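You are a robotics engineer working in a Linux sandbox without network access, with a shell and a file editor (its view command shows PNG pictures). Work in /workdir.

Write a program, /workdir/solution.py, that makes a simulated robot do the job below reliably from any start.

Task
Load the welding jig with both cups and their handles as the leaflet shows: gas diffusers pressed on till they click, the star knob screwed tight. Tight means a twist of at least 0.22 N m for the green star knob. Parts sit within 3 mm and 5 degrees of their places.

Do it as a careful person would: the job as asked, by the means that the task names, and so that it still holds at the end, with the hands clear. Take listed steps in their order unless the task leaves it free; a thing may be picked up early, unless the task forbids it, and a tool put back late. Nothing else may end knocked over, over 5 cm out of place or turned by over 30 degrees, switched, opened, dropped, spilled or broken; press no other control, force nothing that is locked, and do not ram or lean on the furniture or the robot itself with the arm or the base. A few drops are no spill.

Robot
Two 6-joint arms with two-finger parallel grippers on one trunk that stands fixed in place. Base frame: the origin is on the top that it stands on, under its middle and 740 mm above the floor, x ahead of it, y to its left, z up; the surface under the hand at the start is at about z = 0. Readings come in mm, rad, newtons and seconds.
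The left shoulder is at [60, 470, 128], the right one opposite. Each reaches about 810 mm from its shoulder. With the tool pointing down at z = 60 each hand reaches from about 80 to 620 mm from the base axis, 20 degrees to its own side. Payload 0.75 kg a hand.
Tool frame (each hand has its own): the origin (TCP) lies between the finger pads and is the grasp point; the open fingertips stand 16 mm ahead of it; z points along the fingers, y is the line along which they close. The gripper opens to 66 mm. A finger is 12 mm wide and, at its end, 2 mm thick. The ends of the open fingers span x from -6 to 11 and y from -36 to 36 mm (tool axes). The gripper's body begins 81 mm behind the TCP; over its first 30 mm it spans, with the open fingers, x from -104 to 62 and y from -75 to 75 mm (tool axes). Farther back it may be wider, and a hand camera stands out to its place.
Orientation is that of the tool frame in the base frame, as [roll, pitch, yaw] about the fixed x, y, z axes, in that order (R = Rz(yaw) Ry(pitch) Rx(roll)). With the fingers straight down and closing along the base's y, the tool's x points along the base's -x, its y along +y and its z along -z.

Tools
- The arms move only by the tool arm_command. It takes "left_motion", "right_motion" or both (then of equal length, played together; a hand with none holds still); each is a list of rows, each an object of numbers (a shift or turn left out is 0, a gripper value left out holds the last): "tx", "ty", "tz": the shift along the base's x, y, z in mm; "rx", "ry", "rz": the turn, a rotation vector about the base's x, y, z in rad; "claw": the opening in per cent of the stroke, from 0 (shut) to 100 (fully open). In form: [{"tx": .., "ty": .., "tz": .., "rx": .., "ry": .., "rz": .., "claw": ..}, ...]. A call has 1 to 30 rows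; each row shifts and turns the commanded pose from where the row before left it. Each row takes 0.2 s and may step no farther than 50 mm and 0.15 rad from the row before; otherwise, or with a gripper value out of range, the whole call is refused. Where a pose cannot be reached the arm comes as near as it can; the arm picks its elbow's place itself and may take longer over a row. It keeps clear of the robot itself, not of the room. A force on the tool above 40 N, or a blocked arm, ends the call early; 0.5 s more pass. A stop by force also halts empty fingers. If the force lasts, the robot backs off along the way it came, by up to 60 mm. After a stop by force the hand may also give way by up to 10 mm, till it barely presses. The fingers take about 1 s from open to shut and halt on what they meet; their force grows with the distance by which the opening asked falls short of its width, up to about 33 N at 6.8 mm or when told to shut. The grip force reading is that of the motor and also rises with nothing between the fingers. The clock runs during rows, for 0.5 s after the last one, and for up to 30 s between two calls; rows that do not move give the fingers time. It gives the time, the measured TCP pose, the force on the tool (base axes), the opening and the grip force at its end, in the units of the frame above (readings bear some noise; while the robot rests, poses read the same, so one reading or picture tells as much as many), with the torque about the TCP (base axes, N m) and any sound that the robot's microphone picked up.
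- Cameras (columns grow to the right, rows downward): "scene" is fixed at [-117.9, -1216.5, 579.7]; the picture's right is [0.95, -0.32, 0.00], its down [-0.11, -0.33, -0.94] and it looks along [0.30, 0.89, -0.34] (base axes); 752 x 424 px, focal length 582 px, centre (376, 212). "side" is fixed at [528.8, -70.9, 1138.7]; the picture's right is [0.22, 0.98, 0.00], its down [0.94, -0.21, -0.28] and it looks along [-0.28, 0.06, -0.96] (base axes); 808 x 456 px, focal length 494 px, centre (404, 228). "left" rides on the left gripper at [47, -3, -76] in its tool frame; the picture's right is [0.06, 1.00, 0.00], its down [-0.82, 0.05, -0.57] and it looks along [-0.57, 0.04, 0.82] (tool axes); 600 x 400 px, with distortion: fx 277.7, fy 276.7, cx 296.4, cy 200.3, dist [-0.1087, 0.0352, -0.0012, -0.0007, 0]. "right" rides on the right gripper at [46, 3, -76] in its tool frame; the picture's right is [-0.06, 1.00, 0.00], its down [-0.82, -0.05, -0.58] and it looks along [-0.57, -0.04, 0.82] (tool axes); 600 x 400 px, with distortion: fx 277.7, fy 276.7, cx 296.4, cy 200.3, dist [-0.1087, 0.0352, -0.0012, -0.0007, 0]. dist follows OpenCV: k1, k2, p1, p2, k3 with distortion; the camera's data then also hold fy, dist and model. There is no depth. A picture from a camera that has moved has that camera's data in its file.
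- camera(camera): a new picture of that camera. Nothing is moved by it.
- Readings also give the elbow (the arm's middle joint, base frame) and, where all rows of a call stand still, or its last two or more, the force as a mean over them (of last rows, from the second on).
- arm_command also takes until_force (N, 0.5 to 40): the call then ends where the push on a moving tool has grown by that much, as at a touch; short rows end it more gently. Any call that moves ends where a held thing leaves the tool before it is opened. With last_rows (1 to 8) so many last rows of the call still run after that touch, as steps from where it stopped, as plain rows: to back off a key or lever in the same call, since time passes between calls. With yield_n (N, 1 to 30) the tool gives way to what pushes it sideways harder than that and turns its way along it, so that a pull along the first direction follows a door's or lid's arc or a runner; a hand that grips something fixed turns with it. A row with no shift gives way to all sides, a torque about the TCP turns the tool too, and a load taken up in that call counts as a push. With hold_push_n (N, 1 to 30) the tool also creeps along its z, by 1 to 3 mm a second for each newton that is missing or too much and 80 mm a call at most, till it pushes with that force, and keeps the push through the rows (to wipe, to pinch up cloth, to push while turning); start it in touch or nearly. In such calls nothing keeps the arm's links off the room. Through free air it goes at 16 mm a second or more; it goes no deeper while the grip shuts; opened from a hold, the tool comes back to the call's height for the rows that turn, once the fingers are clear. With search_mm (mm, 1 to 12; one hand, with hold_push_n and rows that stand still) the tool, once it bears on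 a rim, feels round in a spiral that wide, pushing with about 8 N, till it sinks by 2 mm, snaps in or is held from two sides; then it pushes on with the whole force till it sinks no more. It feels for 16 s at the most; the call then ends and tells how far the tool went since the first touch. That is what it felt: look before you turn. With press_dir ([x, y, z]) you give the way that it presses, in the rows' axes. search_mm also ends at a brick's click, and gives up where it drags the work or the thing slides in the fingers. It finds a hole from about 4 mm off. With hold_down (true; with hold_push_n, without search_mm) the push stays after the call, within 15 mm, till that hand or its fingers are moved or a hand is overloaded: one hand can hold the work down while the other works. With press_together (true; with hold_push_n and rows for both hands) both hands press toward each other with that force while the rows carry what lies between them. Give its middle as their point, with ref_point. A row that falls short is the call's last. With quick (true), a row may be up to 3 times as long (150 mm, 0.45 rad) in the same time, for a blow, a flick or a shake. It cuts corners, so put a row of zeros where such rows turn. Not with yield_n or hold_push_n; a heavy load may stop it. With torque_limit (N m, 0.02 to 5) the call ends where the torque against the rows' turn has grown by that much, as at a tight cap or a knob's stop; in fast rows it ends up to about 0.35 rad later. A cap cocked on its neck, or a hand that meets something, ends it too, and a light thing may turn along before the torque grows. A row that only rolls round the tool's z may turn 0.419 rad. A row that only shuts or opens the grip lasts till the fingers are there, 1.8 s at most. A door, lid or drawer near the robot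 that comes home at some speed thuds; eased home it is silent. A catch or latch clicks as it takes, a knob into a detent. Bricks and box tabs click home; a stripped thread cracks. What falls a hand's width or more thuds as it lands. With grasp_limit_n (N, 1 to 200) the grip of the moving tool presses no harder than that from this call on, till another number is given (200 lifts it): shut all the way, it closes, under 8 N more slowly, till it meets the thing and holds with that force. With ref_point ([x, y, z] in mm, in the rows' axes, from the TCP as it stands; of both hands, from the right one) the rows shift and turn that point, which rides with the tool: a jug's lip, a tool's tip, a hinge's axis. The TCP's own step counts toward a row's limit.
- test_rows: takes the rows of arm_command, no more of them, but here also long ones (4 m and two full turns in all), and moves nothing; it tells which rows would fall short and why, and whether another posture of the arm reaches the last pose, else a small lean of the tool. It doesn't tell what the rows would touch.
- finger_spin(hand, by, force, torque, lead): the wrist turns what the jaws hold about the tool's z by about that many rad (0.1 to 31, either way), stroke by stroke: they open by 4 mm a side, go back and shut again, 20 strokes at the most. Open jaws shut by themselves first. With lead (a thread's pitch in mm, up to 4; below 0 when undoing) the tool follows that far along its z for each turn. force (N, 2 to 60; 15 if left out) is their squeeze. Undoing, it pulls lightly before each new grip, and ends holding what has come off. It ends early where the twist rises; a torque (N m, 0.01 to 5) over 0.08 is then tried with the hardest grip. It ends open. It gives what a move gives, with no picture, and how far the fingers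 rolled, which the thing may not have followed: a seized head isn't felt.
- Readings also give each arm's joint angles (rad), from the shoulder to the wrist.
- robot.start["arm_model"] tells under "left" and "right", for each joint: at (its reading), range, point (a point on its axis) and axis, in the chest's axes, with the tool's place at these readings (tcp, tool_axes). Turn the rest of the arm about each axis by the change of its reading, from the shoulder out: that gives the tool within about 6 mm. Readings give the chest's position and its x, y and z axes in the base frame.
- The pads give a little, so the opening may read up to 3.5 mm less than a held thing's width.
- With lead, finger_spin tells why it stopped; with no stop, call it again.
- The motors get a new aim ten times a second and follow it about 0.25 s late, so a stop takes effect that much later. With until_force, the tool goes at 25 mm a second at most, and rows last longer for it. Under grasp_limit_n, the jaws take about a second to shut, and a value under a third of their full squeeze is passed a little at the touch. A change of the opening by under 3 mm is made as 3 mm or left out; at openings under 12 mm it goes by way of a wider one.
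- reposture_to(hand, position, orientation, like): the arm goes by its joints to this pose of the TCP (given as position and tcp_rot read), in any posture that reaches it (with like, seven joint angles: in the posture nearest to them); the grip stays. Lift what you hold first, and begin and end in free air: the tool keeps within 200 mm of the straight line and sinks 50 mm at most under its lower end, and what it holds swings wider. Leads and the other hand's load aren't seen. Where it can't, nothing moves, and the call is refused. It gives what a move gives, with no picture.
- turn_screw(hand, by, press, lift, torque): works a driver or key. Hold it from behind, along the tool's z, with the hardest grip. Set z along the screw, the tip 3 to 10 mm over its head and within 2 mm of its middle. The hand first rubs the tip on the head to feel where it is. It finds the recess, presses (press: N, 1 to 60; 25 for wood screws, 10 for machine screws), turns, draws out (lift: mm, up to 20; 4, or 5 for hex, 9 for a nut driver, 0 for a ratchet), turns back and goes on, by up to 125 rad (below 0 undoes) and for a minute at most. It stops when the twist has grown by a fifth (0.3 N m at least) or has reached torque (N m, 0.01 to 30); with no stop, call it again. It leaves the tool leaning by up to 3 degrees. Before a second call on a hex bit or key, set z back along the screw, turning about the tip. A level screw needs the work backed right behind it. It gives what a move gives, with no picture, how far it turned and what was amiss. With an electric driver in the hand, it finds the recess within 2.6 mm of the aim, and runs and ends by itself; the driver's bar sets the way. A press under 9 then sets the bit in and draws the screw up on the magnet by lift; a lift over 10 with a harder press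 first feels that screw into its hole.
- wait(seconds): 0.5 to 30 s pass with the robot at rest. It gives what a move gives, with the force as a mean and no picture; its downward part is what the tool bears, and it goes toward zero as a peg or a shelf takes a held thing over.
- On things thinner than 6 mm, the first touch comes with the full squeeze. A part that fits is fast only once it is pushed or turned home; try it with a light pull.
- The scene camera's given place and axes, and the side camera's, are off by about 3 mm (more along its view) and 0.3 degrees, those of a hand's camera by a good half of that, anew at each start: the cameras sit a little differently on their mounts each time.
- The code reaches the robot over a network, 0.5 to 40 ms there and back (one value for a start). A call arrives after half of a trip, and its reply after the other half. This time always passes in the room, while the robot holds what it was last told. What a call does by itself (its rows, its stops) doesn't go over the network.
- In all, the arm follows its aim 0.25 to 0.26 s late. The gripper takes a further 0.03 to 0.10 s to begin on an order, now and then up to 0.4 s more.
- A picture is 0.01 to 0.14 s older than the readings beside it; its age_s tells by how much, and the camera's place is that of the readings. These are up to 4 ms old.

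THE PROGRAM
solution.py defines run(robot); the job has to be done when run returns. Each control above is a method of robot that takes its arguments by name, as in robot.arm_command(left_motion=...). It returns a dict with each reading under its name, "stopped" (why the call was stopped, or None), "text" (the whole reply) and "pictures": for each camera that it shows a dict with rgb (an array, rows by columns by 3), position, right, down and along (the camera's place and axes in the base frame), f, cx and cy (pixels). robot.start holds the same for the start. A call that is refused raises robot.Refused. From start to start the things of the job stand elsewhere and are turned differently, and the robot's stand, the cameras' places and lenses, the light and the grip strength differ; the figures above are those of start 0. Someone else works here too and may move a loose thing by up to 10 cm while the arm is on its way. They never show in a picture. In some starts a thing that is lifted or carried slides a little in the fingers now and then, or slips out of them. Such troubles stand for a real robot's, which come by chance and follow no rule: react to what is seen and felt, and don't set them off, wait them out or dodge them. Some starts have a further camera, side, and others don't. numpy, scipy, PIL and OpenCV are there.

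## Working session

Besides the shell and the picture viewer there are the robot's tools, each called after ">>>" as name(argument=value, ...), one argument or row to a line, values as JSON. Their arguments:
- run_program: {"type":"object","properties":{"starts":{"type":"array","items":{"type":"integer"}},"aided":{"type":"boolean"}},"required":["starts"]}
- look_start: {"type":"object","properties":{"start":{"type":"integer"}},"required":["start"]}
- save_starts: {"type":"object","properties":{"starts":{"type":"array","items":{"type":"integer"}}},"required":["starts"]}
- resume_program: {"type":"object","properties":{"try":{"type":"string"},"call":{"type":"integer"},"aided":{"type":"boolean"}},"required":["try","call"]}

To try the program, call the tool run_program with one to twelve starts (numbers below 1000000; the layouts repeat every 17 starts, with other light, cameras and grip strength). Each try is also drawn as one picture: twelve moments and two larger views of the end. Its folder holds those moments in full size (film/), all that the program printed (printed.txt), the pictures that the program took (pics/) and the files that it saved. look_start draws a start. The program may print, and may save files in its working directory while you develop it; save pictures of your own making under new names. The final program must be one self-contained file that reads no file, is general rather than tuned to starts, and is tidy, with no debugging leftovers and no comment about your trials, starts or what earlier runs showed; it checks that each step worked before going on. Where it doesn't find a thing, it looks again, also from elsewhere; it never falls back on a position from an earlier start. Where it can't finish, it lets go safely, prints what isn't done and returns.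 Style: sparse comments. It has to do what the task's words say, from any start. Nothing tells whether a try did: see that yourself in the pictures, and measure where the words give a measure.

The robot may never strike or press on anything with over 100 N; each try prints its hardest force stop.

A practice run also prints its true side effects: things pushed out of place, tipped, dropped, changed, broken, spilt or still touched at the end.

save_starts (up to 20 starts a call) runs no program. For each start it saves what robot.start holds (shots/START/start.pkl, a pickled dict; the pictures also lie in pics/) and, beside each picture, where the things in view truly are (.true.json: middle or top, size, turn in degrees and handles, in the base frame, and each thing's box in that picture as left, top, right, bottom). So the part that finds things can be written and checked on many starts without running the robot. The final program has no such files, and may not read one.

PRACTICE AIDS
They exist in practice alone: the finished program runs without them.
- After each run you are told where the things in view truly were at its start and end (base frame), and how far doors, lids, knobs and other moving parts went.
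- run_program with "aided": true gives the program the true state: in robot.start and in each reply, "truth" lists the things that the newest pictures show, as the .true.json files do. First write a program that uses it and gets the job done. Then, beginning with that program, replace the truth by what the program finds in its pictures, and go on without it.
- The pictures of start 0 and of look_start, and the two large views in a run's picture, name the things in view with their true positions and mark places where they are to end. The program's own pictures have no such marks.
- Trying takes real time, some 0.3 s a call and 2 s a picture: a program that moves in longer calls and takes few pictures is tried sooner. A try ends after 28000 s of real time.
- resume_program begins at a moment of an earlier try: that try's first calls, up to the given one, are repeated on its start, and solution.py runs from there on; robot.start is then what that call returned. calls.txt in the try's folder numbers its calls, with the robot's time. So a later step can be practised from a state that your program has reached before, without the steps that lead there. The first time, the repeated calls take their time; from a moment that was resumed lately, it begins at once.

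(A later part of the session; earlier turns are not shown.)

```bash
cd /workdir; cat src/d_vision.py src/e_kin.py
```

```text
# ---------------------------------------------------------------- vision

BENCH_CHROMA = np.array([0.19, 0.23])


def chroma(rgb):
    logs = np.log(rgb + 8.0)
    return logs[..., 0] - logs[..., 1], logs[..., 1] - logs[..., 2]


def likeness(tone, rgb, level):
    """How well white-balanced colours fit a material, from 0 to 1; level is the bench's brightness."""
    a, b = chroma(rgb)
    light = rgb.mean(-1) / level
    if tone == "red":
        return ramp(a - 0.8 * np.maximum(b, 0), 0.2, 0.6)
    if tone == "green":
        return ramp(-a, 0.1, 0.5) * ramp(b, 0.0, 0.25)
    if tone == "blue":
        return ramp(-a - b, 0.15, 0.6) * ramp(-b, 0.0, 0.15)
    if tone == "copper":
        return ramp(a + 0.5 * b, 0.45, 0.8) * ramp(a - 0.3 * b, 0.1, 0.25) * ramp(b - 0.4 * a, -0.05, 0.15)
    if tone == "brass":
        return ramp(b, 0.3, 0.55) * ramp(a - 0.25 * b, 0.42, 0.28) * ramp(a, -0.1, 0.05)
    if tone == "plate":
        return ramp(a + b, 0.4, 0.2) * ramp(a + b, -0.4, -0.2) * ramp(light, 0.4, 0.9)
    if tone == "bench":
        return ramp(np.hypot(a - BENCH_CHROMA[0], b - BENCH_CHROMA[1]), 0.15, 0.08) * ramp(light, 0.4, 0.6)
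    if tone == "paper":
        return ramp(a + b, 0.4, 0.25) * ramp(light, 1.3, 1.7)
    if tone == "grey":
        return ramp(a + b, 0.42, 0.22) * ramp(a + b, -0.4, -0.2) * ramp(a, -0.3, -0.15)
    if tone == "dark":
        return ramp(np.log(light + 0.05), 0.5, -1.3)
    raise ValueError(tone)


class View:
    """One picture with its camera; pose is the camera's place in the base frame."""

    def __init__(self, picture):
        self.pixels = picture["rgb"]
        self.size = np.array(self.pixels.shape[1::-1])
        self.focal = np.array([picture["f"], picture.get("fy", picture["f"])])
        self.centre = np.array([picture["cx"], picture["cy"]]) - 0.5
        self.dist = np.array(picture.get("dist", np.zeros(5)), float)
        self.pose = shift(*picture["position"])
        self.pose[:3, :3] = Rotation.from_matrix(np.c_[picture["right"], picture["down"], picture["along"]]).as_matrix()
        self.gain, self.level = np.ones(3, np.float32), 85.0
        self.screens = []

    @property
    @functools.lru_cache(4)
    def rgb(self):
        return np.float32(self.pixels)

    def project(self, P):
        x, y = (P[..., i] / np.maximum(P[..., 2], 1.0) for i in (0, 1))
        k1, k2, p1, p2, _ = self.dist
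        r2 = np.minimum(x * x + y * y, 4.0)
        k = 1 + k1 * r2 + k2 * r2 * r2
        u = x * k + 2 * p1 * x * y + p2 * (r2 + 2 * x * x)
        v = y * k + p1 * (r2 + 2 * y * y) + 2 * p2 * x * y
        return np.stack([u, v], -1) * self.focal + self.centre

    def on_level(self, uv, z):
        """World points at height z that show at these pixels."""
        K = np.array([[self.focal[0], 0, self.centre[0]], [0, self.focal[1], self.centre[1]], [0, 0, 1]])
        xy = cv2.undistortPoints(np.reshape(uv, (-1, 1, 2)).astype(float), K, self.dist)[:, 0]
        rays = np.c_[xy, np.ones(len(xy))] @ self.pose[:3, :3].T
        return self.pose[:3, 3] + rays * (self.pose[2, 3] - z) / np.maximum(-rays[:, 2:], 0.01)

    def shows(self, P, border=3.0, screens=()):
        """Which points (camera frame) lie in the picture and behind neither finger nor screen."""
        uv = self.project(P)
        ok = (P[:, 2] > 0.4 * norm(P[:, :2], axis=1)) & ((uv > border) & (uv < self.size - 1 - border)).all(1)
        for shape, T in [*self.screens, *screens]:
            if ok.any():
                back = inv(T)
                ok[ok] = ~shape.hides(back[:3, 3], apply(back, P[ok]), grow=1.0)
        return ok

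    def sample(self, uv):
        uv = uv.astype(np.float32)
        return cv2.remap(self.rgb, uv[..., 0], uv[..., 1], cv2.INTER_LINEAR, borderMode=cv2.BORDER_REPLICATE) * self.gain


class Trace:
    """The edges of a shape at pose T (camera frame), and the picture's evidence across each of them."""

    STEP = 0.5

    def __init__(self, view, shape, T, reach, screens=()):
        groups = shape.edges(inv(T)[:3, 3])
        e = np.vstack([rows for rows, _ in groups])
        tones = np.concatenate([np.full(len(rows), tone) for rows, tone in groups])
        seen = view.shows(apply(T, e[:, :3]), screens=screens)
        e, self.tones = e[seen], tones[seen]
        self.points = e[:, :3]
        self.uv = view.project(apply(T, self.points))
        if len(e) == 0:
            return
        slope = np.stack([view.project(apply(T, self.points + d)) - self.uv for d in np.eye(3) * 0.01], -1) * 100
        along = np.einsum("nij,nj->ni", slope, e[:, 3:6])
        pixels = norm(along, axis=1) + 1e-9
        along /= pixels[:, None]
        self.normal = along[:, ::-1] * [1, -1]
        self.normal *= np.sign(np.einsum("ni,nij,nj->n", self.normal, slope, e[:, 6:9]))[:, None]
        g = np.einsum("ni,nij->nj", self.normal, slope)
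        self.jacobian = np.c_[g, np.cross(self.points, g)]
        self.weight = np.minimum(pixels * e[:, 9], 6.0) / 6.0
        self.offsets = np.arange(-reach - 3, reach + 3.01, self.STEP)
        line = self.uv[:, None] + self.offsets[None, :, None] * self.normal[:, None]
        colours = sum(view.sample(line + k * along[:, None]) for k in (-1.2, 0, 1.2)) / 3
        colours = cv2.GaussianBlur(colours, (7, 1), 1.0)
        self.contrast = norm(np.gradient(colours, axis=1), axis=2) / (colours.mean(2) + 0.3 * view.level)
        self.slope = norm(np.gradient(colours, axis=1), axis=2)
        gate = np.full(self.contrast.shape, 0.7)
        for tone in set(self.tones):
            rows = self.tones == tone
            if tone == "ridge":
                half = int(np.clip(round(0.5 * np.median(norm(g, axis=1))), 1, 3))
                light = cv2.blur(colours[rows].mean(2), (2 * half - 1, 1))
                flanks = np.array([np.roll(light, way * (2 * half + 2), 1) for way in SIDES])
                ridge = np.maximum(light - flanks.max(0), 0) / (light + 0.3 * view.level) * 0.6
                gleams = cv2.dilate(ridge, np.ones((1, 4 * half + 9))) > 0.025
                self.contrast[rows] = np.where(gleams, ridge, 0.4 * self.contrast[rows])
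                self.slope[rows] = np.where(gleams, 2 * light - flanks.sum(0), self.slope[rows])
            elif tone != "any":
                fits = likeness(tone, colours[rows], view.level)
                gate[rows] = ramp(np.roll(fits, 4, 1) - np.roll(fits, -4, 1), 0.03, 0.3)
        self.evidence = (0.4 + 0.6 * gate) * ramp(self.contrast / (self.contrast + 0.05), 0.2, 0.8)
        self.evidence[:, :6] = self.evidence[:, -6:] = 0

    def peaks(self):
        """Offset and strength of the three best edge candidates across each point."""
        s = self.slope
        left, right = np.roll(s, 1, 1), np.roll(s, -1, 1)
        strength = np.where((s >= left) & (s > right), self.evidence, 0)
        at = self.offsets + self.STEP * 0.5 * (right - left) / np.maximum(2 * s - left - right, 1e-6)
        best = np.argsort(-strength, axis=1)[:, :3]
        return np.take_along_axis(at, best, 1).clip(-200, 200), np.take_along_axis(strength, best, 1)


class Fit:
    """Pose of a shape in the camera frame. spread (6 x k) spans how far the guess may be off."""

    def __init__(self, view, shape, guess, spread, screens=(), tries=300):
        self.view, self.shape, self.guess, self.screens = view, shape, guess, screens
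        self.spread = np.diag(spread) if np.ndim(spread) == 1 else spread
        self.pose, self.support, self.length, self.score, self.info = guess, 0.0, 0.0, -np.inf, np.zeros((6, 6))
        trace = Trace(view, shape, guess, 1, screens)
        if len(trace.uv) < 12:
            return
        reach = float(np.clip(2.5 * np.percentile(norm(trace.jacobian @ self.spread, axis=1), 80), 4, 45))
        for x in self.stage(np.zeros(self.spread.shape[1]), reach, tries):
            for narrower in [0.4 * reach] * (reach > 15) + [min(reach, 5), 3]:
                x = self.stage(x, narrower, tries // 2, last=narrower == 3)[0]

    def stage(self, x, reach, tries, last=False):
        """Searches reach pixels round the pose x; gives the best few distinct results."""
        trace = Trace(self.view, self.shape, self.guess @ from_twist(self.spread @ x), reach, self.screens)
        if len(trace.uv) < 12:
            return [x]
        at, strength = trace.peaks()
        J = trace.jacobian @ self.spread
        metric = J.T @ J / len(J)
        starts = np.zeros((1, len(x)))
        if reach > 5:
            scatter = np.linalg.cholesky(inv(np.eye(len(x)) + metric / (0.6 * reach) ** 2))
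            starts = np.vstack([starts, np.random.default_rng(0).normal(size=(tries, len(x))) @ scatter.T * 1.2])
            miss = at[None] - (starts @ J.T)[..., None]
            score = (strength / (1 + (miss / (0.15 * reach)) ** 2)).max(2) @ trace.weight
            starts = starts[np.r_[0, np.argsort(-score)[:8]]]
        widths = np.geomspace(max(0.25 * reach, 1.0), 0.7, 8 if reach > 5 else 4)
        runs = sorted((self.descend(J, at, strength, trace.weight, x, dx, widths) for dx in starts), key=lambda r: -r[0])
        score, dx, weight, miss = runs[0]
        if last and score > self.score:
            self.score, self.pose = score, self.guess @ from_twist(self.spread @ (x + dx))
            self.trace, self.hit = trace, (np.abs(miss) < 1.2) & (weight > 0.05 * trace.weight)
            self.length = 6 * trace.weight.sum()
            self.support = trace.weight[self.hit].sum() / trace.weight.sum()
            self.info = trace.jacobian.T @ (trace.jacobian * weight[:, None])
        distinct = []
        for other, dx, _, _ in runs:
            if other >= score - 0.3 * abs(score) and all((dx - d) @ metric @ (dx - d) > 4 for d in distinct):
                distinct.append(dx)
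        return [x + dx for dx in distinct[:3]]

    def share_of(self, tone):
        """How much of the fitted shape's face shows this tone."""
        P = apply(self.pose, self.shape.skin(2.5))
        uv = self.view.project(P[self.view.shows(P, screens=self.screens)])
        return likeness(tone, self.view.sample(uv[None]), self.view.level).mean() if len(uv) else 0.0

    @staticmethod
    def descend(J, at, strength, length, x, dx, widths):
        rows = np.arange(len(J))
        for width in widths:
            miss = at - (J @ dx)[:, None]
            pull = strength / (1 + (miss / width) ** 2) ** 2
            best = pull.argmax(1)
            miss, weight = miss[rows, best], pull[rows, best] * length * (0.7 / width) ** 2
            dx = dx + np.linalg.solve(J.T @ (J * weight[:, None]) + np.eye(len(x)), J.T @ (weight * miss) - x - dx)
        return weight.sum() - 0.5 * (x + dx) @ (x + dx), dx, weight, miss


# ---------------------------------------------------------------- kinematics

UPPER_ARM = np.array([59.55, 0.0, 300.0])
FOREARM, HAND = 300.0, 199.7


def forward(shoulder, q):
    T = shift(*shoulder) @ turn(z=q[0]) @ turn(y=q[1]) @ shift(*UPPER_ARM) @ turn(y=q[2]) @ shift(z=FOREARM)
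    return T @ turn(z=q[3]) @ turn(y=q[4]) @ turn(z=q[5]) @ shift(z=HAND)


def jacobian(q, point):
    here = forward(UP, q) @ shift(*point)
    return np.array([gap(here, forward(UP, q + dq) @ shift(*point)) for dq in np.eye(6) * 1e-4]).T * 1e4


def shoulder_moment(q, mass):
    """Mass times reach (kg m) of the arm and its load. From about 1.4 on, the shoulder cannot lift them."""
    elbow = apply(turn(y=q[1]), UPPER_ARM)[0]
    wrist = elbow + FOREARM * np.sin(q[1] + q[2])
    return (1.12 * elbow + 1.08 * wrist + (0.48 + mass) * forward(UP, [0, *q[1:]])[0, 3]) / 1000


def inverse(shoulder, T):
    """Joint angles for a tool pose, or None where it is out of reach."""
    wrist = T[:3, 3] - HAND * T[:3, 2] - shoulder
    upper, crank = norm(UPPER_ARM), np.arctan2(UPPER_ARM[0], UPPER_ARM[2])
    cos = (wrist @ wrist - upper ** 2 - FOREARM ** 2) / (2 * upper * FOREARM)
    if abs(cos) >= 1:
        return None
    bend, heading = np.arccos(cos), np.arctan2(wrist[1], wrist[0])
    lean = np.arctan2(norm(wrist[:2]), wrist[2]) - np.arctan2(FOREARM * np.sin(bend), upper + FOREARM * cos)
    M = (turn(z=heading) @ turn(y=lean + bend)).T @ T
    return np.array([heading, lean - crank, bend + crank, np.arctan2(M[1, 2], M[0, 2]),
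                     np.arccos(np.clip(M[2, 2], -1, 1)), np.arctan2(M[2, 1], -M[2, 0])])
```

```bash
cd /workdir; cat src/f_arm.py
```

```text
# ---------------------------------------------------------------- the arms

HOVER = 70.0


class Trouble(Exception):
    """A step did not work out."""


class Shifted(Trouble):
    """A part is not as planned, but it is known where it is."""


def joint_lag(q):
    """How far each joint rests beyond its command after moving forward (row 0) or backward (row 1)."""
    upper, fore = np.sin(q[1] + 0.2), np.sin(q[1] + q[2])
    return np.array([[-2.6, 0.5 + 5 * upper, -0.5, -2.3, -4, -2.6],
                     [2.6, 22 * upper + 21 * fore, 3.5 + 12 * fore, 2.3, 4, 2.6]]) / 1000


def row(step):
    return dict(zip(("tx", "ty", "tz", "rx", "ry", "rz"), step.tolist()))


class Arm:
    """One arm, steered in the jig's frame. It learns its own errors from pictures of the jig."""

    # joint zeros, base shift and turn, camera mount shift and turn, sag of shoulder and elbow
    DOUBT = np.array([0.005, 0.03, 0.03, 0.05, 0.05, 0.05, 25, 25, 8, 0.002, 0.002, 0.06,
                      1.2, 1.2, 2, 0.003, 0.003, 0.003, 0.004, 0.004])
    STIFFNESS = np.array([43, 265, 227, 78, 37, 10.4]) * 1000
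    DRIFT_GAIN = np.array([0.3, 0.3, 0.5, 0.25, 0.25, 0.2])
    SCATTER = np.array([0.35, 0.35, 0.35, 0.0018, 0.0018, 0.0018])

    def __init__(self, robot, name):
        self.robot, self.name = robot, name
        self.side = 1 if name == "left" else -1
        start = robot.start
        self.shoulder = np.round(np.add(start["chest position"], start["arm_model"][name]["point"][1]))
        self.sounds = ""
        self.note(start)
        self.command = self.read
        self.given_mount = inv(self.read) @ View(start["pictures"][name]).pose
        self.rough_base = np.eye(4)
        self.errors = np.zeros(len(self.DOUBT))
        self.covariance = np.diag(self.DOUBT ** 2)
        self.sightings = []
        self.trim = np.eye(4)
        self.drift = np.zeros(6)
        self.load = 0.0
        self.easy_moment = 1.26
        self.gain, self.level = np.ones(3, np.float32), 85.0

    # ---- state

    def note(self, reply):
        self.reply = reply
        self.read = shift(*reply[self.name + "_position"])
        self.read[:3, :3] = Rotation.from_euler("xyz", reply[self.name + "_tcp_rot"]).as_matrix()
        self.q = inverse(self.shoulder, self.read)
        if self.q is None:
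            self.q = np.delete(reply[self.name + "_joint angles"], 2) * [-self.side, 1, 1, -self.side, 1, -self.side]
        self.opening = reply[self.name + "_finger_gap"]
        self.twist = -self.read[:3, 2] @ reply[self.name + "_torque"]
        self.sounds += str(reply.get("heard", ""))

    def base(self, errors=None):
        return from_twist((self.errors if errors is None else errors)[6:12]) @ self.rough_base

    def mount(self, errors=None):
        return self.given_mount @ from_twist((self.errors if errors is None else errors)[12:18])

    @staticmethod
    def joint_errors(q, errors):
        fore = np.sin(q[1] + q[2])
        return errors[:6] + [0, errors[18] * (np.sin(q[1] + 0.2) + fore), errors[19] * fore, 0, 0, 0]

    def model(self, q, errors=None):
        errors = self.errors if errors is None else errors
        return self.base(errors) @ forward(self.shoulder, q + self.joint_errors(q, errors))

    @property
    def pose(self):
        return self.model(self.q) @ self.trim

    @property
    def clicked(self):
        return "snap" in self.sounds or "click" in self.sounds

    @property
    def foot(self):
        return apply(self.base(), self.shoulder)

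    @property
    def parked(self):
        return self.from_polar(0, 210, 290, roll=1.2 * self.side)

    def joints_for(self, T):
        q = inverse(self.shoulder, inv(self.base()) @ T @ inv(self.trim))
        return None if q is None else q - self.joint_errors(q - self.errors[:6], self.errors)

    def ease(self, T):
        """How far (rad) the nearest joint stays from its limit at tool pose T; below 0 if out of reach."""
        q = self.joints_for(T)
        if q is None:
            return -1.0
        return min((q - [-2.9, -1.7, 0.68, -2.0, 0.25, -2.98]).min(), ([2.9, 1.19, 3.0, 2.0, 2.15, 2.98] - q).min())

    def effort(self, T, mass):
        """A cost for holding a mass at tool pose T."""
        q = self.joints_for(T)
        return (max(shoulder_moment(q, mass) - self.easy_moment, 0) / 0.05) ** 2 + 0.15 * abs(q[5])

    # ---- self-calibration

    def look(self):
        view = View(self.robot.camera(camera=self.name)["pictures"][self.name])
        view.gain, view.level = self.gain, self.level
        view.screens = [(finger_screen(self.opening), inv(self.mount()))]
        view.pose = self.pose @ self.mount()
        return view

    def sighting_error(self, q, seen, errors):
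        """q is None for a sighting of the fingers."""
        camera = self.mount(errors) if q is None else self.model(q, errors) @ self.mount(errors)
        return to_twist(inv(camera @ seen))

    def sighting_slope(self, q, seen):
        now = self.sighting_error(q, seen, self.errors)
        steps = np.diag(self.DOUBT * 1e-3)
        return now, np.array([self.sighting_error(q, seen, self.errors + s) - now for s in steps]).T / np.diag(steps)

    def scatter(self, q):
        return respread(self.model(q), self.SCATTER)

    def jig_spread(self):
        _, J = self.sighting_slope(self.q, inv(self.model(self.q) @ self.mount()))
        S = 1.5 * self.scatter(self.q)
        return np.linalg.cholesky(J @ self.covariance @ J.T + S @ S.T + 1e-10 * np.eye(6))

    def learn(self, q, fit):
        """Takes in a fit of the jig at joint angles q, or of the fingers (q is None)."""
        S = np.diag([0.3, 0.3, 0.3, 0.002, 0.002, 0.002]) if q is None else self.scatter(q)
        weight = np.linalg.solve(np.eye(6) + fit.info @ S @ S.T, fit.info)
        self.sightings.append([q, fit.pose, weight, None])
        early = len(self.sightings) <= 12
        for _ in range(2 if early else 1):
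            for sighting in self.sightings if early else self.sightings[-1:]:
                error, J = self.sighting_slope(*sighting[:2])
                sighting[3] = J.T @ sighting[2] @ np.c_[J, J @ self.errors - error]
            total = sum(sighting[3] for sighting in self.sightings)
            self.covariance = inv(total[:, :-1] + np.diag(self.DOUBT ** -2.0))
            self.errors = self.covariance @ total[:, -1]

    # ---- motion

    def call(self, tool, **arguments):
        try:
            self.note(getattr(self.robot, tool)(**arguments))
        except self.robot.Refused as refusal:
            raise Trouble(f"the {self.name} arm refused: {refusal}") from None
        return self.reply

    def anchor(self):
        """Makes the commanded pose known exactly. Only in free air."""
        angles = Rotation.from_matrix(self.read[:3, :3]).as_euler("xyz")
        command = shift(z=4) @ self.read
        with contextlib.suppress(Trouble):
            self.call("reposture_to", hand=self.name, position=command[:3, 3].tolist(), orientation=angles.tolist(),
                      like=self.reply[self.name + "_joint angles"])
            self.command, self.drift = command, np.zeros(6)

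    def rows_to(self, commands):
        rows = []
        for last, command in zip([self.command, *commands], commands):
            step = gap(last, command)
            count = int(max(norm(step[:3]) / 49, norm(step[3:]) / 0.148)) + 1
            rows += [row(step / count) for _ in range(count)]
        return rows

    def play(self, commands, opening=None, **options):
        """Sends commanded poses (as the robot reads them) row by row."""
        rows = self.rows_to(commands)
        if opening is not None:
            rows[0]["claw"] = float(np.clip(100 * opening / STROKE, 0, 100))
        for first in range(0, len(rows), 30):
            reply = self.call("arm_command", **{self.name + "_motion": rows[first:first + 30]}, **options)
            if reply["stopped"] or "out of reach" in reply["text"] and len(rows) > 1:
                self.command = self.command_for(self.q, 0)
                self.easy_moment -= 0.04 * ("force" in str(reply["stopped"]) and shoulder_moment(self.q, 0) > 1)
                raise Trouble(f"the {self.name} arm stopped: {reply['stopped'] or 'out of reach'}")
        self.command = commands[-1]

    def command_for(self, q, way):
        """The command that brings the joints to rest at q, each moving its way (1, -1, or 0 to stay)."""
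        forth, back = joint_lag(q)
        sag = -self.load * jacobian(q, PAD)[2] / self.STIFFNESS if self.load else 0
        return moved(forward(self.shoulder, q - sag - (forth + back) / 2 - way * (forth - back) / 2), -self.drift)

    def follow(self, path, free=True, **options):
        """Moves through joint positions, leading each joint by its friction, and eases off at the end."""
        at, way, commands = self.q.copy(), np.zeros(6), []
        for q in path:
            moving = np.abs(q - at) > 0.0005
            at, way = np.where(moving, q, at), np.where(moving, np.sign(q - at), way)
            commands.append(self.command_for(q, way))
        self.play(commands + commands[-1:] * 2 + [self.command_for(path[-1], 0)], **options)
        if free:
            most = np.array([2, 2, 4, 0.006, 0.006, 0.006])
            self.drift += np.clip(gap(forward(self.shoulder, path[-1]), self.read), -most, most) * self.DRIFT_GAIN

    def glide(self, poses, **options):
        path = [self.joints_for(T) for T in poses]
        if any(q is None for q in path):
            raise Trouble(f"the {self.name} arm cannot reach")
        self.follow(path, **options)

    def line(self, T, step=25.0, **options):
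        self.glide(between(self.pose, T, step), **options)

    def lift(self, mass):
        """Lifts a load clear. A hard-pressed shoulder cannot start again, so it halts only with strength to spare."""
        path = [self.q - [0, angle, 0, 0, 0, 0] for angle in np.arange(0.02, 0.45, 0.02)]
        path = [q for q in path if shoulder_moment(q, mass) > self.easy_moment + 0.04]
        if len(path) > 3:
            self.follow(path)
        else:
            self.line(shift(z=25) @ self.pose, step=12)

    def withdraw(self, length):
        """Backs off along the fingers, as far as the arm reaches."""
        way = between(self.pose, self.pose @ shift(z=-length), 15)
        with contextlib.suppress(Trouble):
            self.glide(list(itertools.takewhile(lambda T: self.ease(T) > -0.03, way)) or [self.pose])

    def grip(self, opening):
        self.play([self.command], opening)

    def roll(self, angle, advance=0.0, **options):
        """Turns the hand about its own axis; tells whether it got all the way."""
        count, axis = int(abs(angle) / 0.41) + 1, self.command[:3, 2]
        rows = [row(np.r_[axis * advance, axis * angle] / count)] * count
        stopped = self.call("arm_command", **{self.name + "_motion": rows}, **options)["stopped"]
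        self.command = self.command_for(self.q, 0) if stopped else self.command @ shift(z=advance) @ turn(z=angle)
        return not stopped

    def allows(self, T, opening):
        """Whether the controller lets the hand come this near to the robot's own body."""
        trunk, hover = self.base()[:2, 3], T @ shift(z=-HOVER)
        to_foot, to_trunk = self.foot[:2] - T[:2, 3], trunk - T[:2, 3]
        if norm(to_foot) > 205 and min(norm(to_trunk), norm(trunk - apply(hover, -HAND * UP)[:2])) > 135:
            return True
        nearer = min(to_foot, to_trunk, key=norm)
        heading, _, _, _, _, roll = self.polar(T)
        path = [self.joints_for(P) for P in (self.from_polar(heading, 300, 220, roll=roll), hover,
                                             shift(*(2 * nearer / norm(nearer))) @ T)]
        if any(q is None for q in path):
            return False
        way = [self.command] + [self.command_for(q, 0) for q in [(self.q + path[0]) / 2, *path]]
        rows = [dict(row(gap(A, B)), claw=100 * opening / STROKE) for A, B in zip(way, way[1:])]
        try:
            return "body" not in self.robot.test_rows(**{self.name + "_motion": rows})["text"]
        except self.robot.Refused:
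            return False

    def settle(self, T, point, tolerance, tries=4):
        """Nudges until point (tool frame) is where tool pose T puts it."""
        for _ in range(tries):
            error = gap(self.pose @ shift(*point), T @ shift(*point))
            dbg('nudge', error)
            if norm(error[:2]) < tolerance and abs(error[2]) < 1.2 and norm(error[3:]) < 0.02:
                return
            self.glide([T])

    def polar(self, T):
        """Heading, radius and height about the shoulder, two leans, and the roll of the hand."""
        x, y, _ = T[:3, 3] - self.foot
        heading = np.arctan2(y, x)
        local = turn(z=-heading) @ T
        axis = np.cross(-UP, local[:3, 2])
        lean = axis / (norm(axis) + 1e-12) * np.arccos(np.clip(-local[2, 2], -1, 1))
        roll = -yaw_of(turn(*-lean) @ local @ DOWN.T)
        q = self.joints_for(T)
        near = roll if q is None else q[5]
        return np.array([heading, np.hypot(x, y), T[2, 3], lean[0], lean[1], near + wrap(roll - near)])

    def from_polar(self, heading, radius, z, sideways=0.0, inward=0.0, roll=0.0):
        return (shift(*self.foot[:2]) @ turn(z=heading) @ shift(radius, 0, z)
                @ turn(sideways, inward) @ turn(z=-roll) @ DOWN)

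    def within_reach(self, polar, elbow=0.0):
        """The pose at these polar values, with the hand leaning, or drawn in, as far as it must be to get there."""
        leans = np.arange(0, 0.9, 0.025)
        for nearer, lean, way in itertools.product(range(0, 100, 10), leans, SIDES):
            T = self.from_polar(*(np.array(polar) - [0, nearer, 0, 0, lean * way, 0]))
            if self.ease(T) > -0.03 and self.joints_for(T)[2] > elbow:
                return T
        return None

    def arc(self, start, end, height):
        """Poses from start up to the height, round the shoulder, and down to end."""
        elbow = min([1.0, *(q[2] for q in map(self.joints_for, (start, end)) if q is not None)])
        a, d = self.polar(start), self.polar(end)
        b, c = a.copy(), d.copy()
        b[2], c[2] = max(a[2], height), max(d[2], height)
        poses = []
        for first, last in (a, b), (b, c), (c, d):
            way = last - first
            length = norm([way[0] * max(first[1], last[1]), way[1], way[2]])
            count = np.ceil(max(length / 40, norm([way[0] - way[5], way[3], way[4]]) / 0.13, abs(way[0]) / 0.15))
            poses += [self.within_reach(first + way * k / count, elbow) for k in range(1, int(count) + 1)]
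        return [T for T in poses[:-1] if T is not None] + [end]
```

```bash
cd /workdir; cat src/g_bench.py src/h_plan.py
```

```text
# ---------------------------------------------------------------- finding things on the bench

def from_above(view, z, xs, ys, screens=()):
    """The picture laid onto the level plane at height z, and where that plane shows."""
    X, Y = np.meshgrid(xs, ys, indexing="ij")
    P = apply(inv(view.pose), np.stack([X, Y, np.full(X.shape, z)], -1))
    return view.sample(view.project(P)), view.shows(P.reshape(-1, 3), screens=screens).reshape(X.shape)


def balance(arm, view):
    """Sets the camera's white balance and brightness by the bench top."""
    colours = cv2.GaussianBlur(view.rgb[:130] * view.gain, (0, 0), 2).reshape(-1, 3)
    a, b = chroma(colours)
    brown = colours[(a + b > 0.22) & (a + b < 0.8)]
    if len(brown) > 2000:
        a, b = np.median(chroma(brown), axis=1)
        arm.gain = view.gain = np.float32(view.gain * np.exp([BENCH_CHROMA[0] - a, 0, b - BENCH_CHROMA[1]]))
        arm.level = view.level = float(np.median(brown))


def even_out(colours):
    """Takes the cooler tint out of shadows, as judged by the bench top."""
    warmth = sum(chroma(cv2.GaussianBlur(colours, (0, 0), 1.5))) - BENCH_CHROMA.sum()
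    bench = cv2.erode(np.float32(abs(warmth) < 0.14), np.ones((7, 7)))
    tint = cv2.GaussianBlur(warmth * bench, (0, 0), 10) / (cv2.GaussianBlur(bench, (0, 0), 10) + 0.02)
    return colours * np.exp(tint[..., None] * np.float32([-0.55, 0, 0.55]))


def best_rectangle(light, xs, ys, pattern, yaws):
    """Pose at which a pattern, given as a function of its own x and y, best matches a map of the bench."""
    X, Y = np.meshgrid(*[np.arange(-55, 56) * (xs[1] - xs[0])] * 2, indexing="ij")
    found = []
    for yaw in np.radians(yaws):
        weights = pattern(X * np.cos(yaw) + Y * np.sin(yaw), Y * np.cos(yaw) - X * np.sin(yaw))
        score = cv2.filter2D(np.float32(light), -1, np.float32(weights), borderType=cv2.BORDER_CONSTANT)
        i, j = np.unravel_index(score.argmax(), score.shape)
        found.append((score[i, j], xs[i], ys[j], yaw))
    _, x, y, yaw = max(found)
    return shift(x, y) @ turn(z=yaw)


def spot_plate(view):
    def pattern(x, y):
        return 2.0 * ((abs(x) < 65) & (abs(y) < 145)) - ((abs(x) < 95) & (abs(y) < 175))

    xs, ys = np.arange(-50, 600, 5.0), np.arange(-450, 450, 5.0)
    colours, seen = from_above(view, PLATE_TOP, xs, ys)
    return best_rectangle((likeness("plate", colours, view.level) - 0.5) * seen, xs, ys, pattern, range(-90, 90, 4))


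def spot_leaflet(views):
    def pattern(x, y):
        return 2.0 * ((abs(x - 15) < 15) & (abs(y) < 210)) - ((abs(x) < 30) & (abs(y) < 250))

    xs, ys = np.arange(70, 600, 5.0), np.arange(-550, 550, 5.0)
    paper, count = 0, 0.1
    for view in views:
        colours, seen = from_above(view, 0, xs, ys, [(JIG, inv(view.pose))])
        paper, count = paper + (likeness("paper", colours, view.level) - 0.4) * seen, count + seen
    return best_rectangle(paper / count, xs, ys, pattern, range(-30, 31))


def silhouette(view, patches):
    """How much of each pixel the patches cover, in a window round them; and the window's corner."""
    outlines = [view.project(apply(inv(view.pose), corners)) for corners in patches]
    low, high = np.vstack(outlines).min(0), np.vstack(outlines).max(0)
    margin = 2 + 0.15 * (high - low).min()
    corner = np.floor(low - margin).astype(int)
    size = np.ceil(high + margin).astype(int) - corner
    fine = np.zeros(3 * np.minimum(size, 700)[::-1], np.float32)
    for outline in outlines:
        cv2.fillConvexPoly(fine, cv2.convexHull(np.round(3 * (outline - corner) + 1).astype(np.int32)), 1)
    return cv2.resize(fine, None, fx=1 / 3, fy=1 / 3, interpolation=cv2.INTER_AREA), corner


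def middle_of(patches):
    return (np.vstack(patches).min(0) + np.vstack(patches).max(0)) / 2


def level_spread(kind, pose, spread):
    """A spread given in the world's axes about the part's centre, as it shows in the part's frame."""
    return respread(inv(pose) @ shift(*kind.centre(pose)), spread)


class Finder:
    """Looks for parts in one picture by their colours and outlines, passing over the things already known."""

    def __init__(self, view, things):
        self.view, self.screens = view, [(shape, inv(view.pose) @ pose) for shape, pose in things if shape is not PLATE]
        uv = np.mgrid[1.5:view.size[0]:4, 1.5:view.size[1]:4].T
        ground = apply(inv(view.pose), view.on_level(uv, 0))
        self.free = (view.shows(ground, 0, self.screens) & (norm(ground, axis=1) < 750)).reshape(uv.shape[:2])
        self.off_plate = self.free & view.shows(ground, 0, [(PLATE, inv(view.pose))]).reshape(uv.shape[:2])
        self.colours = np.float16(even_out(cv2.GaussianBlur(view.rgb * view.gain, (0, 0), 0.7)))

    @functools.lru_cache(8)
    def field(self, tone):
        """Where in the picture a part of this tone could be made out."""
        return cv2.resize(np.float32(self.off_plate if tone == "grey" else self.free), tuple(self.view.size))

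    @functools.lru_cache(8)
    def tone(self, tone):
        return np.float32(likeness(tone, np.float32(self.colours), self.view.level) * self.field(tone))

    def overlap(self, kind, pose, reach):
        """How well the part's silhouette covers its tone, at best within reach (mm) of pose; and the pose there."""
        view, patches = self.view, kind.patches(pose, self.view.pose[:3, 3])
        middle = middle_of(patches)
        seen = apply(inv(view.pose), middle)
        if not view.shows(seen[None], 0, self.screens)[0]:
            return 0.0, pose
        mask, corner = silhouette(view, patches)
        slack, rim = int(reach * view.focal[0] / seen[2]) + 1, 2 * int(1.5 + 0.11 * min(mask.shape)) + 1

        def summed(image, weights):
            size = np.array(mask.shape[::-1]) + 2 * slack
            window = cv2.warpAffine(image, np.c_[np.eye(2), slack - corner], tuple(size))
            return cv2.matchTemplate(window, weights, cv2.TM_CCORR)

        tone = self.tone(kind.tone)
        both, area = summed(tone, mask), summed(self.field(kind.tone), mask)
        around = summed(tone, cv2.dilate(mask, cv2.getStructuringElement(cv2.MORPH_ELLIPSE, (rim, rim))))
        score = np.where(area > 0.65 * mask.sum(), both / (area + around - both + 1), 0)
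        step = np.array(cv2.minMaxLoc(score)[3]) - slack
        return score.max(), shift(*(view.on_level(view.project(seen) + step, middle[2])[0] - middle)) @ pose

    def blobs(self, kind):
        """Pixels in the middle of patches that have the kind's tone and about its size."""
        mask = cv2.morphologyEx(np.uint8(self.tone(kind.tone) > 0.45), cv2.MORPH_CLOSE, np.ones((5, 5)))
        _, _, stats, centres = cv2.connectedComponentsWithStats(mask)
        depths = apply(inv(self.view.pose), self.view.on_level(centres, kind.height / 2))[:, 2]
        for (u, v, width, height, area), centre, depth in zip(stats[1:], centres[1:], depths[1:]):
            span = max(width, height) * depth / self.view.focal[0] / max(2 * kind.radius, kind.height)
            around = np.s_[max(v - 9, 0):v + height + 9, max(u - 9, 0):u + width + 9]
            on_bench = kind.tone != "grey" or self.tone("bench")[around].sum() > 0.2 * self.field("grey")[around].sum()
            if 0.25 < span < 2.5 and area > 25 and on_bench:
                yield centre

    def sightings(self, kind, stands):
        """Whatever looks like the kind, resting in one of these stands on the bench or on the jig's plate."""
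        for uv in self.blobs(kind):
            on_plate = PLATE.distance(self.view.on_level(uv, PLATE_TOP + 10) * [1, 1, 0.3])[0] < 0
            tried = []
            for stand in shift(z=PLATE_TOP * on_plate) @ np.array(stands):
                middle = middle_of(kind.patches(stand, self.view.pose[:3, 3] - self.view.on_level(uv, 0)[0]))
                guess = shift(*(self.view.on_level(uv, middle[2])[0] - middle)) @ stand
                tried.append(self.overlap(kind, guess, 0.35 * kind.radius + 2))
            overlap, pose = max(tried, key=lambda pair: pair[0])
            if overlap > 0.3:
                yield self.identify(kind, pose)

    def identify(self, kind, pose):
        turns = range(8 if kind is BLOCK and kind.tilt(pose) < 0.1 else 1)
        return max((self.sharpen(kind, pose @ turn(z=k * np.pi / 4)) for k in turns), key=self.merit)

    def sharpen(self, kind, pose):
        view, centre = self.view, shift(*kind.centre(pose))
        if kind.mirrors(pose):
            turned = (centre @ turn(z=a) @ inv(centre) @ pose for a in np.linspace(-0.2, 0.2, 9))
            pose = max((self.overlap(kind, guess, 8) for guess in turned), key=lambda pair: pair[0])[1]
        spread = level_spread(kind, pose, [2.5, 2.5, 0.5, 1e-4, 1e-4, 0.05 if kind.mirrors(pose) else 0.15])
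        fit = Fit(view, kind.shape, inv(view.pose) @ pose, spread, self.screens, tries=100)
        if kind.mirrors(pose):
            quality, pose = self.overlap(kind, pose, 0)[0] ** 2, view.pose @ fit.pose if fit.support > 0.5 else pose
        else:
            quality, pose = fit.support * self.overlap(kind, view.pose @ fit.pose, 0)[0], view.pose @ fit.pose
        return Part(kind, pose, quality, norm(gap(view.pose, pose)[:3]))

    def probe(self, points, screens=()):
        """The colours at those world points that show."""
        P = apply(inv(self.view.pose), points)
        u, v = self.view.project(P[self.view.shows(P, screens=screens)]).round().astype(int).T
        return np.float32(self.colours[v, u][self.free[v // 4, u // 4]])

    def merit(self, part):
        """The part's quality, raised where its openings look dark and lowered where they do not."""
        merit, eye = part.quality, (inv(part.pose) @ self.view.pose)[:3, 3]
        for middle, normal, way in np.reshape(part.kind.mouths, (-1, 3, 3)):
            inside, beside = (self.probe(apply(part.pose, middle + np.outer(k, way))) for k in ([-0.3, 0, 0.3], [-1, 1]))
            facing = (eye - middle) @ normal > 0.4 * norm(eye - middle)
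            if facing and len(inside) and len(beside) and part.kind.shape.hides(eye, middle[None], -1.0, far=9.0)[0]:
                merit += np.interp(np.log((beside.mean() + 8) / (inside.mean() + 8)), [0.05, 0.45], [-0.3, 0.08])
        return merit


def has_handle(finders, pose):
    """Whether the cup at this pose is a finished mug."""
    strip = [(r, y, 53) for r in (32, 37, 42, 47) for y in (-2, 2)]
    best = 0.0
    for spin in CUP.spins:
        grey = []
        for finder in finders:
            points, back = apply(pose @ spin, strip), inv(finder.view.pose)
            points = points[~PLATE.hides(finder.view.pose[:3, 3], points, 3.0, far=9.0)]
            grey += list(likeness("grey", finder.probe(points, [(CUP.shape, back @ pose)]), finder.view.level))
        best = max(best, sum(grey) / (len(grey) + 2))
    return best > 0.6


def gather(finders, kind, stands):
    """Things of one kind over several pictures, the surest first."""
    seen = [part for finder in finders for part in finder.sightings(kind, stands) if part.quality > 0.3]
    things = []
    for part in sorted(seen, key=lambda part: part.distance / part.quality ** 2):
        same = [t for t in things if norm(kind.centre(t.pose) - kind.centre(part.pose)) < 0.04 * part.distance]
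        if same:
            same[0].quality += 0.3 * (part.quality - 0.3)
        else:
            things.append(part)
    return sorted(things, key=lambda part: -part.quality)


def likeliest(finders, part):
    """The part as it most likely rests, judged from close pictures taken from several sides."""
    kind, guesses, found = part.kind, [], []
    place = shift(*kind.centre(part.pose)[:2], PLATE_TOP * (apply(part.pose, kind.shape.corners)[:, 2].min() > 8))
    for stand in kind.stands + kind.falls:
        pose = place @ stand
        weights, poses = zip(*(finder.overlap(kind, pose, 20) for finder in finders))
        pose[:3, 3] = np.average(np.array(poses)[:, :3, 3], 0, np.square(weights) + 1e-6)
        guesses.append((sum(finder.overlap(kind, pose, 2)[0] for finder in finders), pose))
    for _, pose in sorted(guesses, key=lambda pair: -pair[0])[:24]:
        parts = [finder.sharpen(kind, pose) for finder in finders]
        found.append((sum(map(Finder.merit, finders, parts)), max(parts, key=lambda part: part.quality)))
    dbg('likeliest', kind.name, len(finders), [(round(float(m), 2), round(float(p.quality), 2), *p.pose[2, :3].round(1).tolist(), *p.pose[:2, 2].round(1).tolist()) for m, p in sorted(found, key=lambda pair: -pair[0])])
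    return max(found, key=lambda pair: pair[0])[1]


# ---------------------------------------------------------------- planning

ELBOW_ROOM = 130.0


class Room:
    """Obstacles as a cloud of points."""

    def __init__(self, things):
        self.points = np.vstack([apply(T, shape.skin(4.0 if np.ptp(shape.corners) < 300 else 10.0))
                                 for shape, T in things])

    def clearance(self, shape, T, floor=0.0, enough=20.0):
        near = norm(self.points - T[:3, 3], axis=1) < norm(shape.corners, axis=1).max() + enough
        P = apply(inv(T), self.points[near & (self.points[:, 2] > floor)])
        least = enough
        for solid in shape.solids:
            near = P[norm(P - solid.centre, axis=1) < solid.radius + least]
            if len(near):
                least = min(least, solid.distance(near).min())
        return least

    def hand_room(self, T, opening):
        """Clearance of the hand at T and on its ways there: along its fingers, and from above."""
        hand = hand_shape(round(opening))
        heights = apply(T, hand.corners)[:, 2]
        least = heights[hand.corners[:, 2] < TIP[2] - 1].min() - 4 if heights.min() > 1.2 else 0.0
        for back, up in (0, 0), (25, 0), (55, 0), (0, 20), (0, 45), (HOVER, 35):
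            if least > 0:
                least = min(least, self.clearance(hand, shift(z=up) @ T @ shift(z=-back), heights.min() - 0.5))
        return least


class Grasp:
    """A way to hold a part; pose is the tool's pose in the part's frame, slant the hand's best lean from upright."""

    def __init__(self, hold, lean, flip, short=0.0):
        point, direction, self.width = hold
        self.pose = (shift(*point) @ turn(z=direction + np.pi / 2 + flip) @ turn(y=lean) @ DOWN
                     @ shift(*-PAD) @ shift(z=-short))
        self.opening = min(STROKE, self.width + 14)
        self.cost, self.slant, self.blind = short / 4, 0.0, False

    def fits(self, opening):
        return max(self.width - 6, 0.2) < opening < self.width + 4


@functools.lru_cache(None)
def grasps_of(kind, seating):
    flips = (0, np.pi) if kind.period else (0,)
    if seating:
        leans = {HANDLE: [-50, -45, -40, -35, 35, 40, 45, 50], BAR: range(-40, 41, 5)}.get(kind, range(-40, 41, 10))
        choices = itertools.product(kind.holds[:1], np.radians(sorted(leans, key=abs)), flips, [0])
    else:
        choices = itertools.product(kind.holds, np.radians(range(-180, 180, 10)), flips, [0, 4])
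    grasps = []
    for hold, lean, flip, short in choices:
        grasp = Grasp(hold, lean, flip, short)
        if kind is HANDLE and seating:
            # Taken lying and seated on end, so the hand leans half of that turn. It is pinched just
            # clear of its upper bend, and best with the camera above it.
            grasp.slant = 0.75
            grasp.pose = shift(y=15 * (abs(lean) - grasp.slant) * np.sign(grasp.pose[1, 2])) @ grasp.pose
            grasp.cost += 1.5 * (grasp.pose[2, 0] > 0)
        if kind is CUP:
            # Only its rim can be tracked, and only from above.
            grasp.blind = apply(grasp.pose, CAMERA)[2] < kind.height + 25
            grasp.cost += 4 * grasp.blind
        grasps.append(grasp)
    return [grasp for grasp in grasps if not (seating and grasp.blind)]


Move = collections.namedtuple("Move", "cost arm grasp part source target seat", defaults=[None] * 6)
NO_MOVE = Move(np.inf)


def cheapest(moves):
    return min(moves, key=lambda move: move.cost, default=NO_MOVE)


class Planner:
    """Finds how to take one part to a seat, if need be by way of a free spot on the bench."""

    def __init__(self, arms, room, part, seats):
        self.arms, self.room, self.part, self.kind, self.seats = arms, room, part, part.kind, seats
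        self.taking, self.seating = map(functools.lru_cache(None), (self.taking, self.seating))

    def stance(self, arm, grasp, pose, rise=30, bound=np.inf):
        """Of the equivalent poses of the part, the one that the arm reaches best with this grasp, and its cost."""
        poses, ranked = pose @ np.array(self.kind.spins), []
        for pose, T in zip(poses, poses @ grasp.pose):
            lean = 2 * abs(np.pi - tilt_of(T) - grasp.slant) + 8 * abs(T[2, 1])
            if T[2, 2] < -0.4 and abs(T[2, 1]) < 0.4 and lean < bound and arm.ease(T) > 0:
                ease = min(arm.ease(P) for P in (T, shift(z=rise) @ T, T @ shift(z=-HOVER)))
                if ease > 0:
                    ranked.append((lean + 3 * ramp(ease, 0.25, 0) + arm.effort(T, self.kind.mass), len(ranked), pose))
        best = np.inf, None
        for cost, _, pose in sorted(ranked):
            if cost >= bound:
                break
            clear = self.room.hand_room(pose @ grasp.pose, grasp.opening)
            cost += 5 * ramp(clear, 14, 3)
            if clear > 3 and cost < bound and arm.allows(pose @ grasp.pose, grasp.opening):
                best, bound = (cost, pose), cost
        return best

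    def taking(self, arm, grasp):
        return self.stance(arm, grasp, self.part.pose)

    def seating(self, arm, grasp, k):
        rise = max(self.kind.touch, self.kind.detour[1]) - self.kind.rest + 15
        return self.stance(arm, grasp, shift(z=self.kind.rest) @ self.seats[k], rise)

    def direct(self, k):
        """The best single move to seat number k."""
        best = NO_MOVE
        for grasp, arm in itertools.product(grasps_of(self.kind, True), self.arms):
            if self.kind.tilt(self.part.pose) < 0.3 and grasp.cost + self.taking(arm, grasp)[0] < best.cost:
                (first, source), (second, target) = self.taking(arm, grasp), self.seating(arm, grasp, k)
                cost = grasp.cost + first + second
                if cost < best.cost:
                    best = Move(cost, arm, grasp, self.part, source, target, shift(z=-self.kind.rest) @ target)
        return best

    def ways(self, arm, seating):
        """The grasps that serve to seat the part, or else to take it, with their costs."""
        ways = []
        for grasp in grasps_of(self.kind, seating):
            ends = [self.seating(arm, grasp, k) for k in range(len(self.seats))] if seating else [self.taking(arm, grasp)]
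            ways.append((grasp.cost + min(cost for cost, _ in ends), grasp))
        return sorted((way for way in ways if way[0] < np.inf), key=lambda way: way[0])

    def leg(self, arm, ways, pose, bound):
        """The cheapest of these ways that also works with the part at pose."""
        best = np.inf, None, None
        for cost, grasp in ways:
            if cost < bound:
                more, stance = self.stance(arm, grasp, pose, bound=bound - cost)
                if cost + more < bound:
                    best, bound = (cost + more, grasp, stance), cost + more
        return best

    def free_spots(self, arms, shunned=(np.inf, 0)):
        left, right = (arm.foot[:2] for arm in self.arms)
        ahead = (left - right)[::-1] * [1, -1] / norm(left - right)
        spots = np.array([right + t * (left - right) + d * ahead for t in np.linspace(0, 1, 95) for d in range(0, 420, 8)])
        spots = spots[norm(spots - shunned, axis=1) > ELBOW_ROOM]
        clear = cKDTree(self.room.points[:, :2]).query(spots)[0] - self.kind.radius
        reach = np.array([norm(spots - arm.foot[:2], axis=1) for arm in arms])
        cost = (ramp(reach, 380, 700).sum(0) * 4 + ramp(reach, 280, 150).sum(0) * 3 + 3 * ramp(clear, 70, 10)
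                + norm(spots - self.part.pose[:2, 3], axis=1) / 1000)
        chosen = []
        for k in np.argsort(cost):
            if len(chosen) < 8 and clear[k] > 13 and all(norm(spots[k] - spot) > 45 for spot in chosen):
                chosen.append(spots[k])
        return chosen

    def relay(self, bound=np.inf):
        """The first of two moves, after which the part lies better for one of the arms."""
        best, extra = NO_MOVE, 3.0
        for first, second in itertools.product(self.arms, repeat=2):
            takes, gives = self.ways(first, False), self.ways(second, True)
            for spot in self.free_spots({first, second}) if takes and gives else ():
                for stand in self.kind.stands[::2]:
                    if extra + takes[0][0] + gives[0][0] + 1 < bound:
                        pose = shift(*spot) @ stand
                        onward = extra + self.leg(second, gives, pose, bound - extra - takes[0][0])[0]
                        cost, grasp, target = self.leg(first, takes, pose, min(bound, 99) - onward)
                        if cost + onward < bound:
                            bound = cost + onward
                            best = Move(bound, first, grasp, self.part, self.taking(first, grasp)[1], target)
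        return best

    def shunt(self, shunned):
        """A move to a free spot away from the shunned one, leaving the part upright or else easy to raise."""
        best, kind = NO_MOVE, self.kind
        for extra, arm in itertools.product((0, 8), self.arms):
            takes = self.ways(arm, False)
            for spot in self.free_spots([arm], shunned) if takes else ():
                outward = (spot - arm.foot[:2]) / norm(spot - arm.foot[:2])
                lying = [fall for fall in kind.falls if kind.tilt(fall) < 2 and fall[:2, 2] @ outward > 0.4]
                for pose in (shift(*spot) @ stand for stand in (lying if extra else kind.stands)[::2]):
                    cost, grasp, target = self.leg(arm, takes, pose, best.cost - extra - 0.5)
                    if extra + cost < best.cost and self.room.clearance(kind.shape, pose) > 8:
                        best = Move(extra + cost, arm, grasp, self.part, self.taking(arm, grasp)[1], target)
        return best
```

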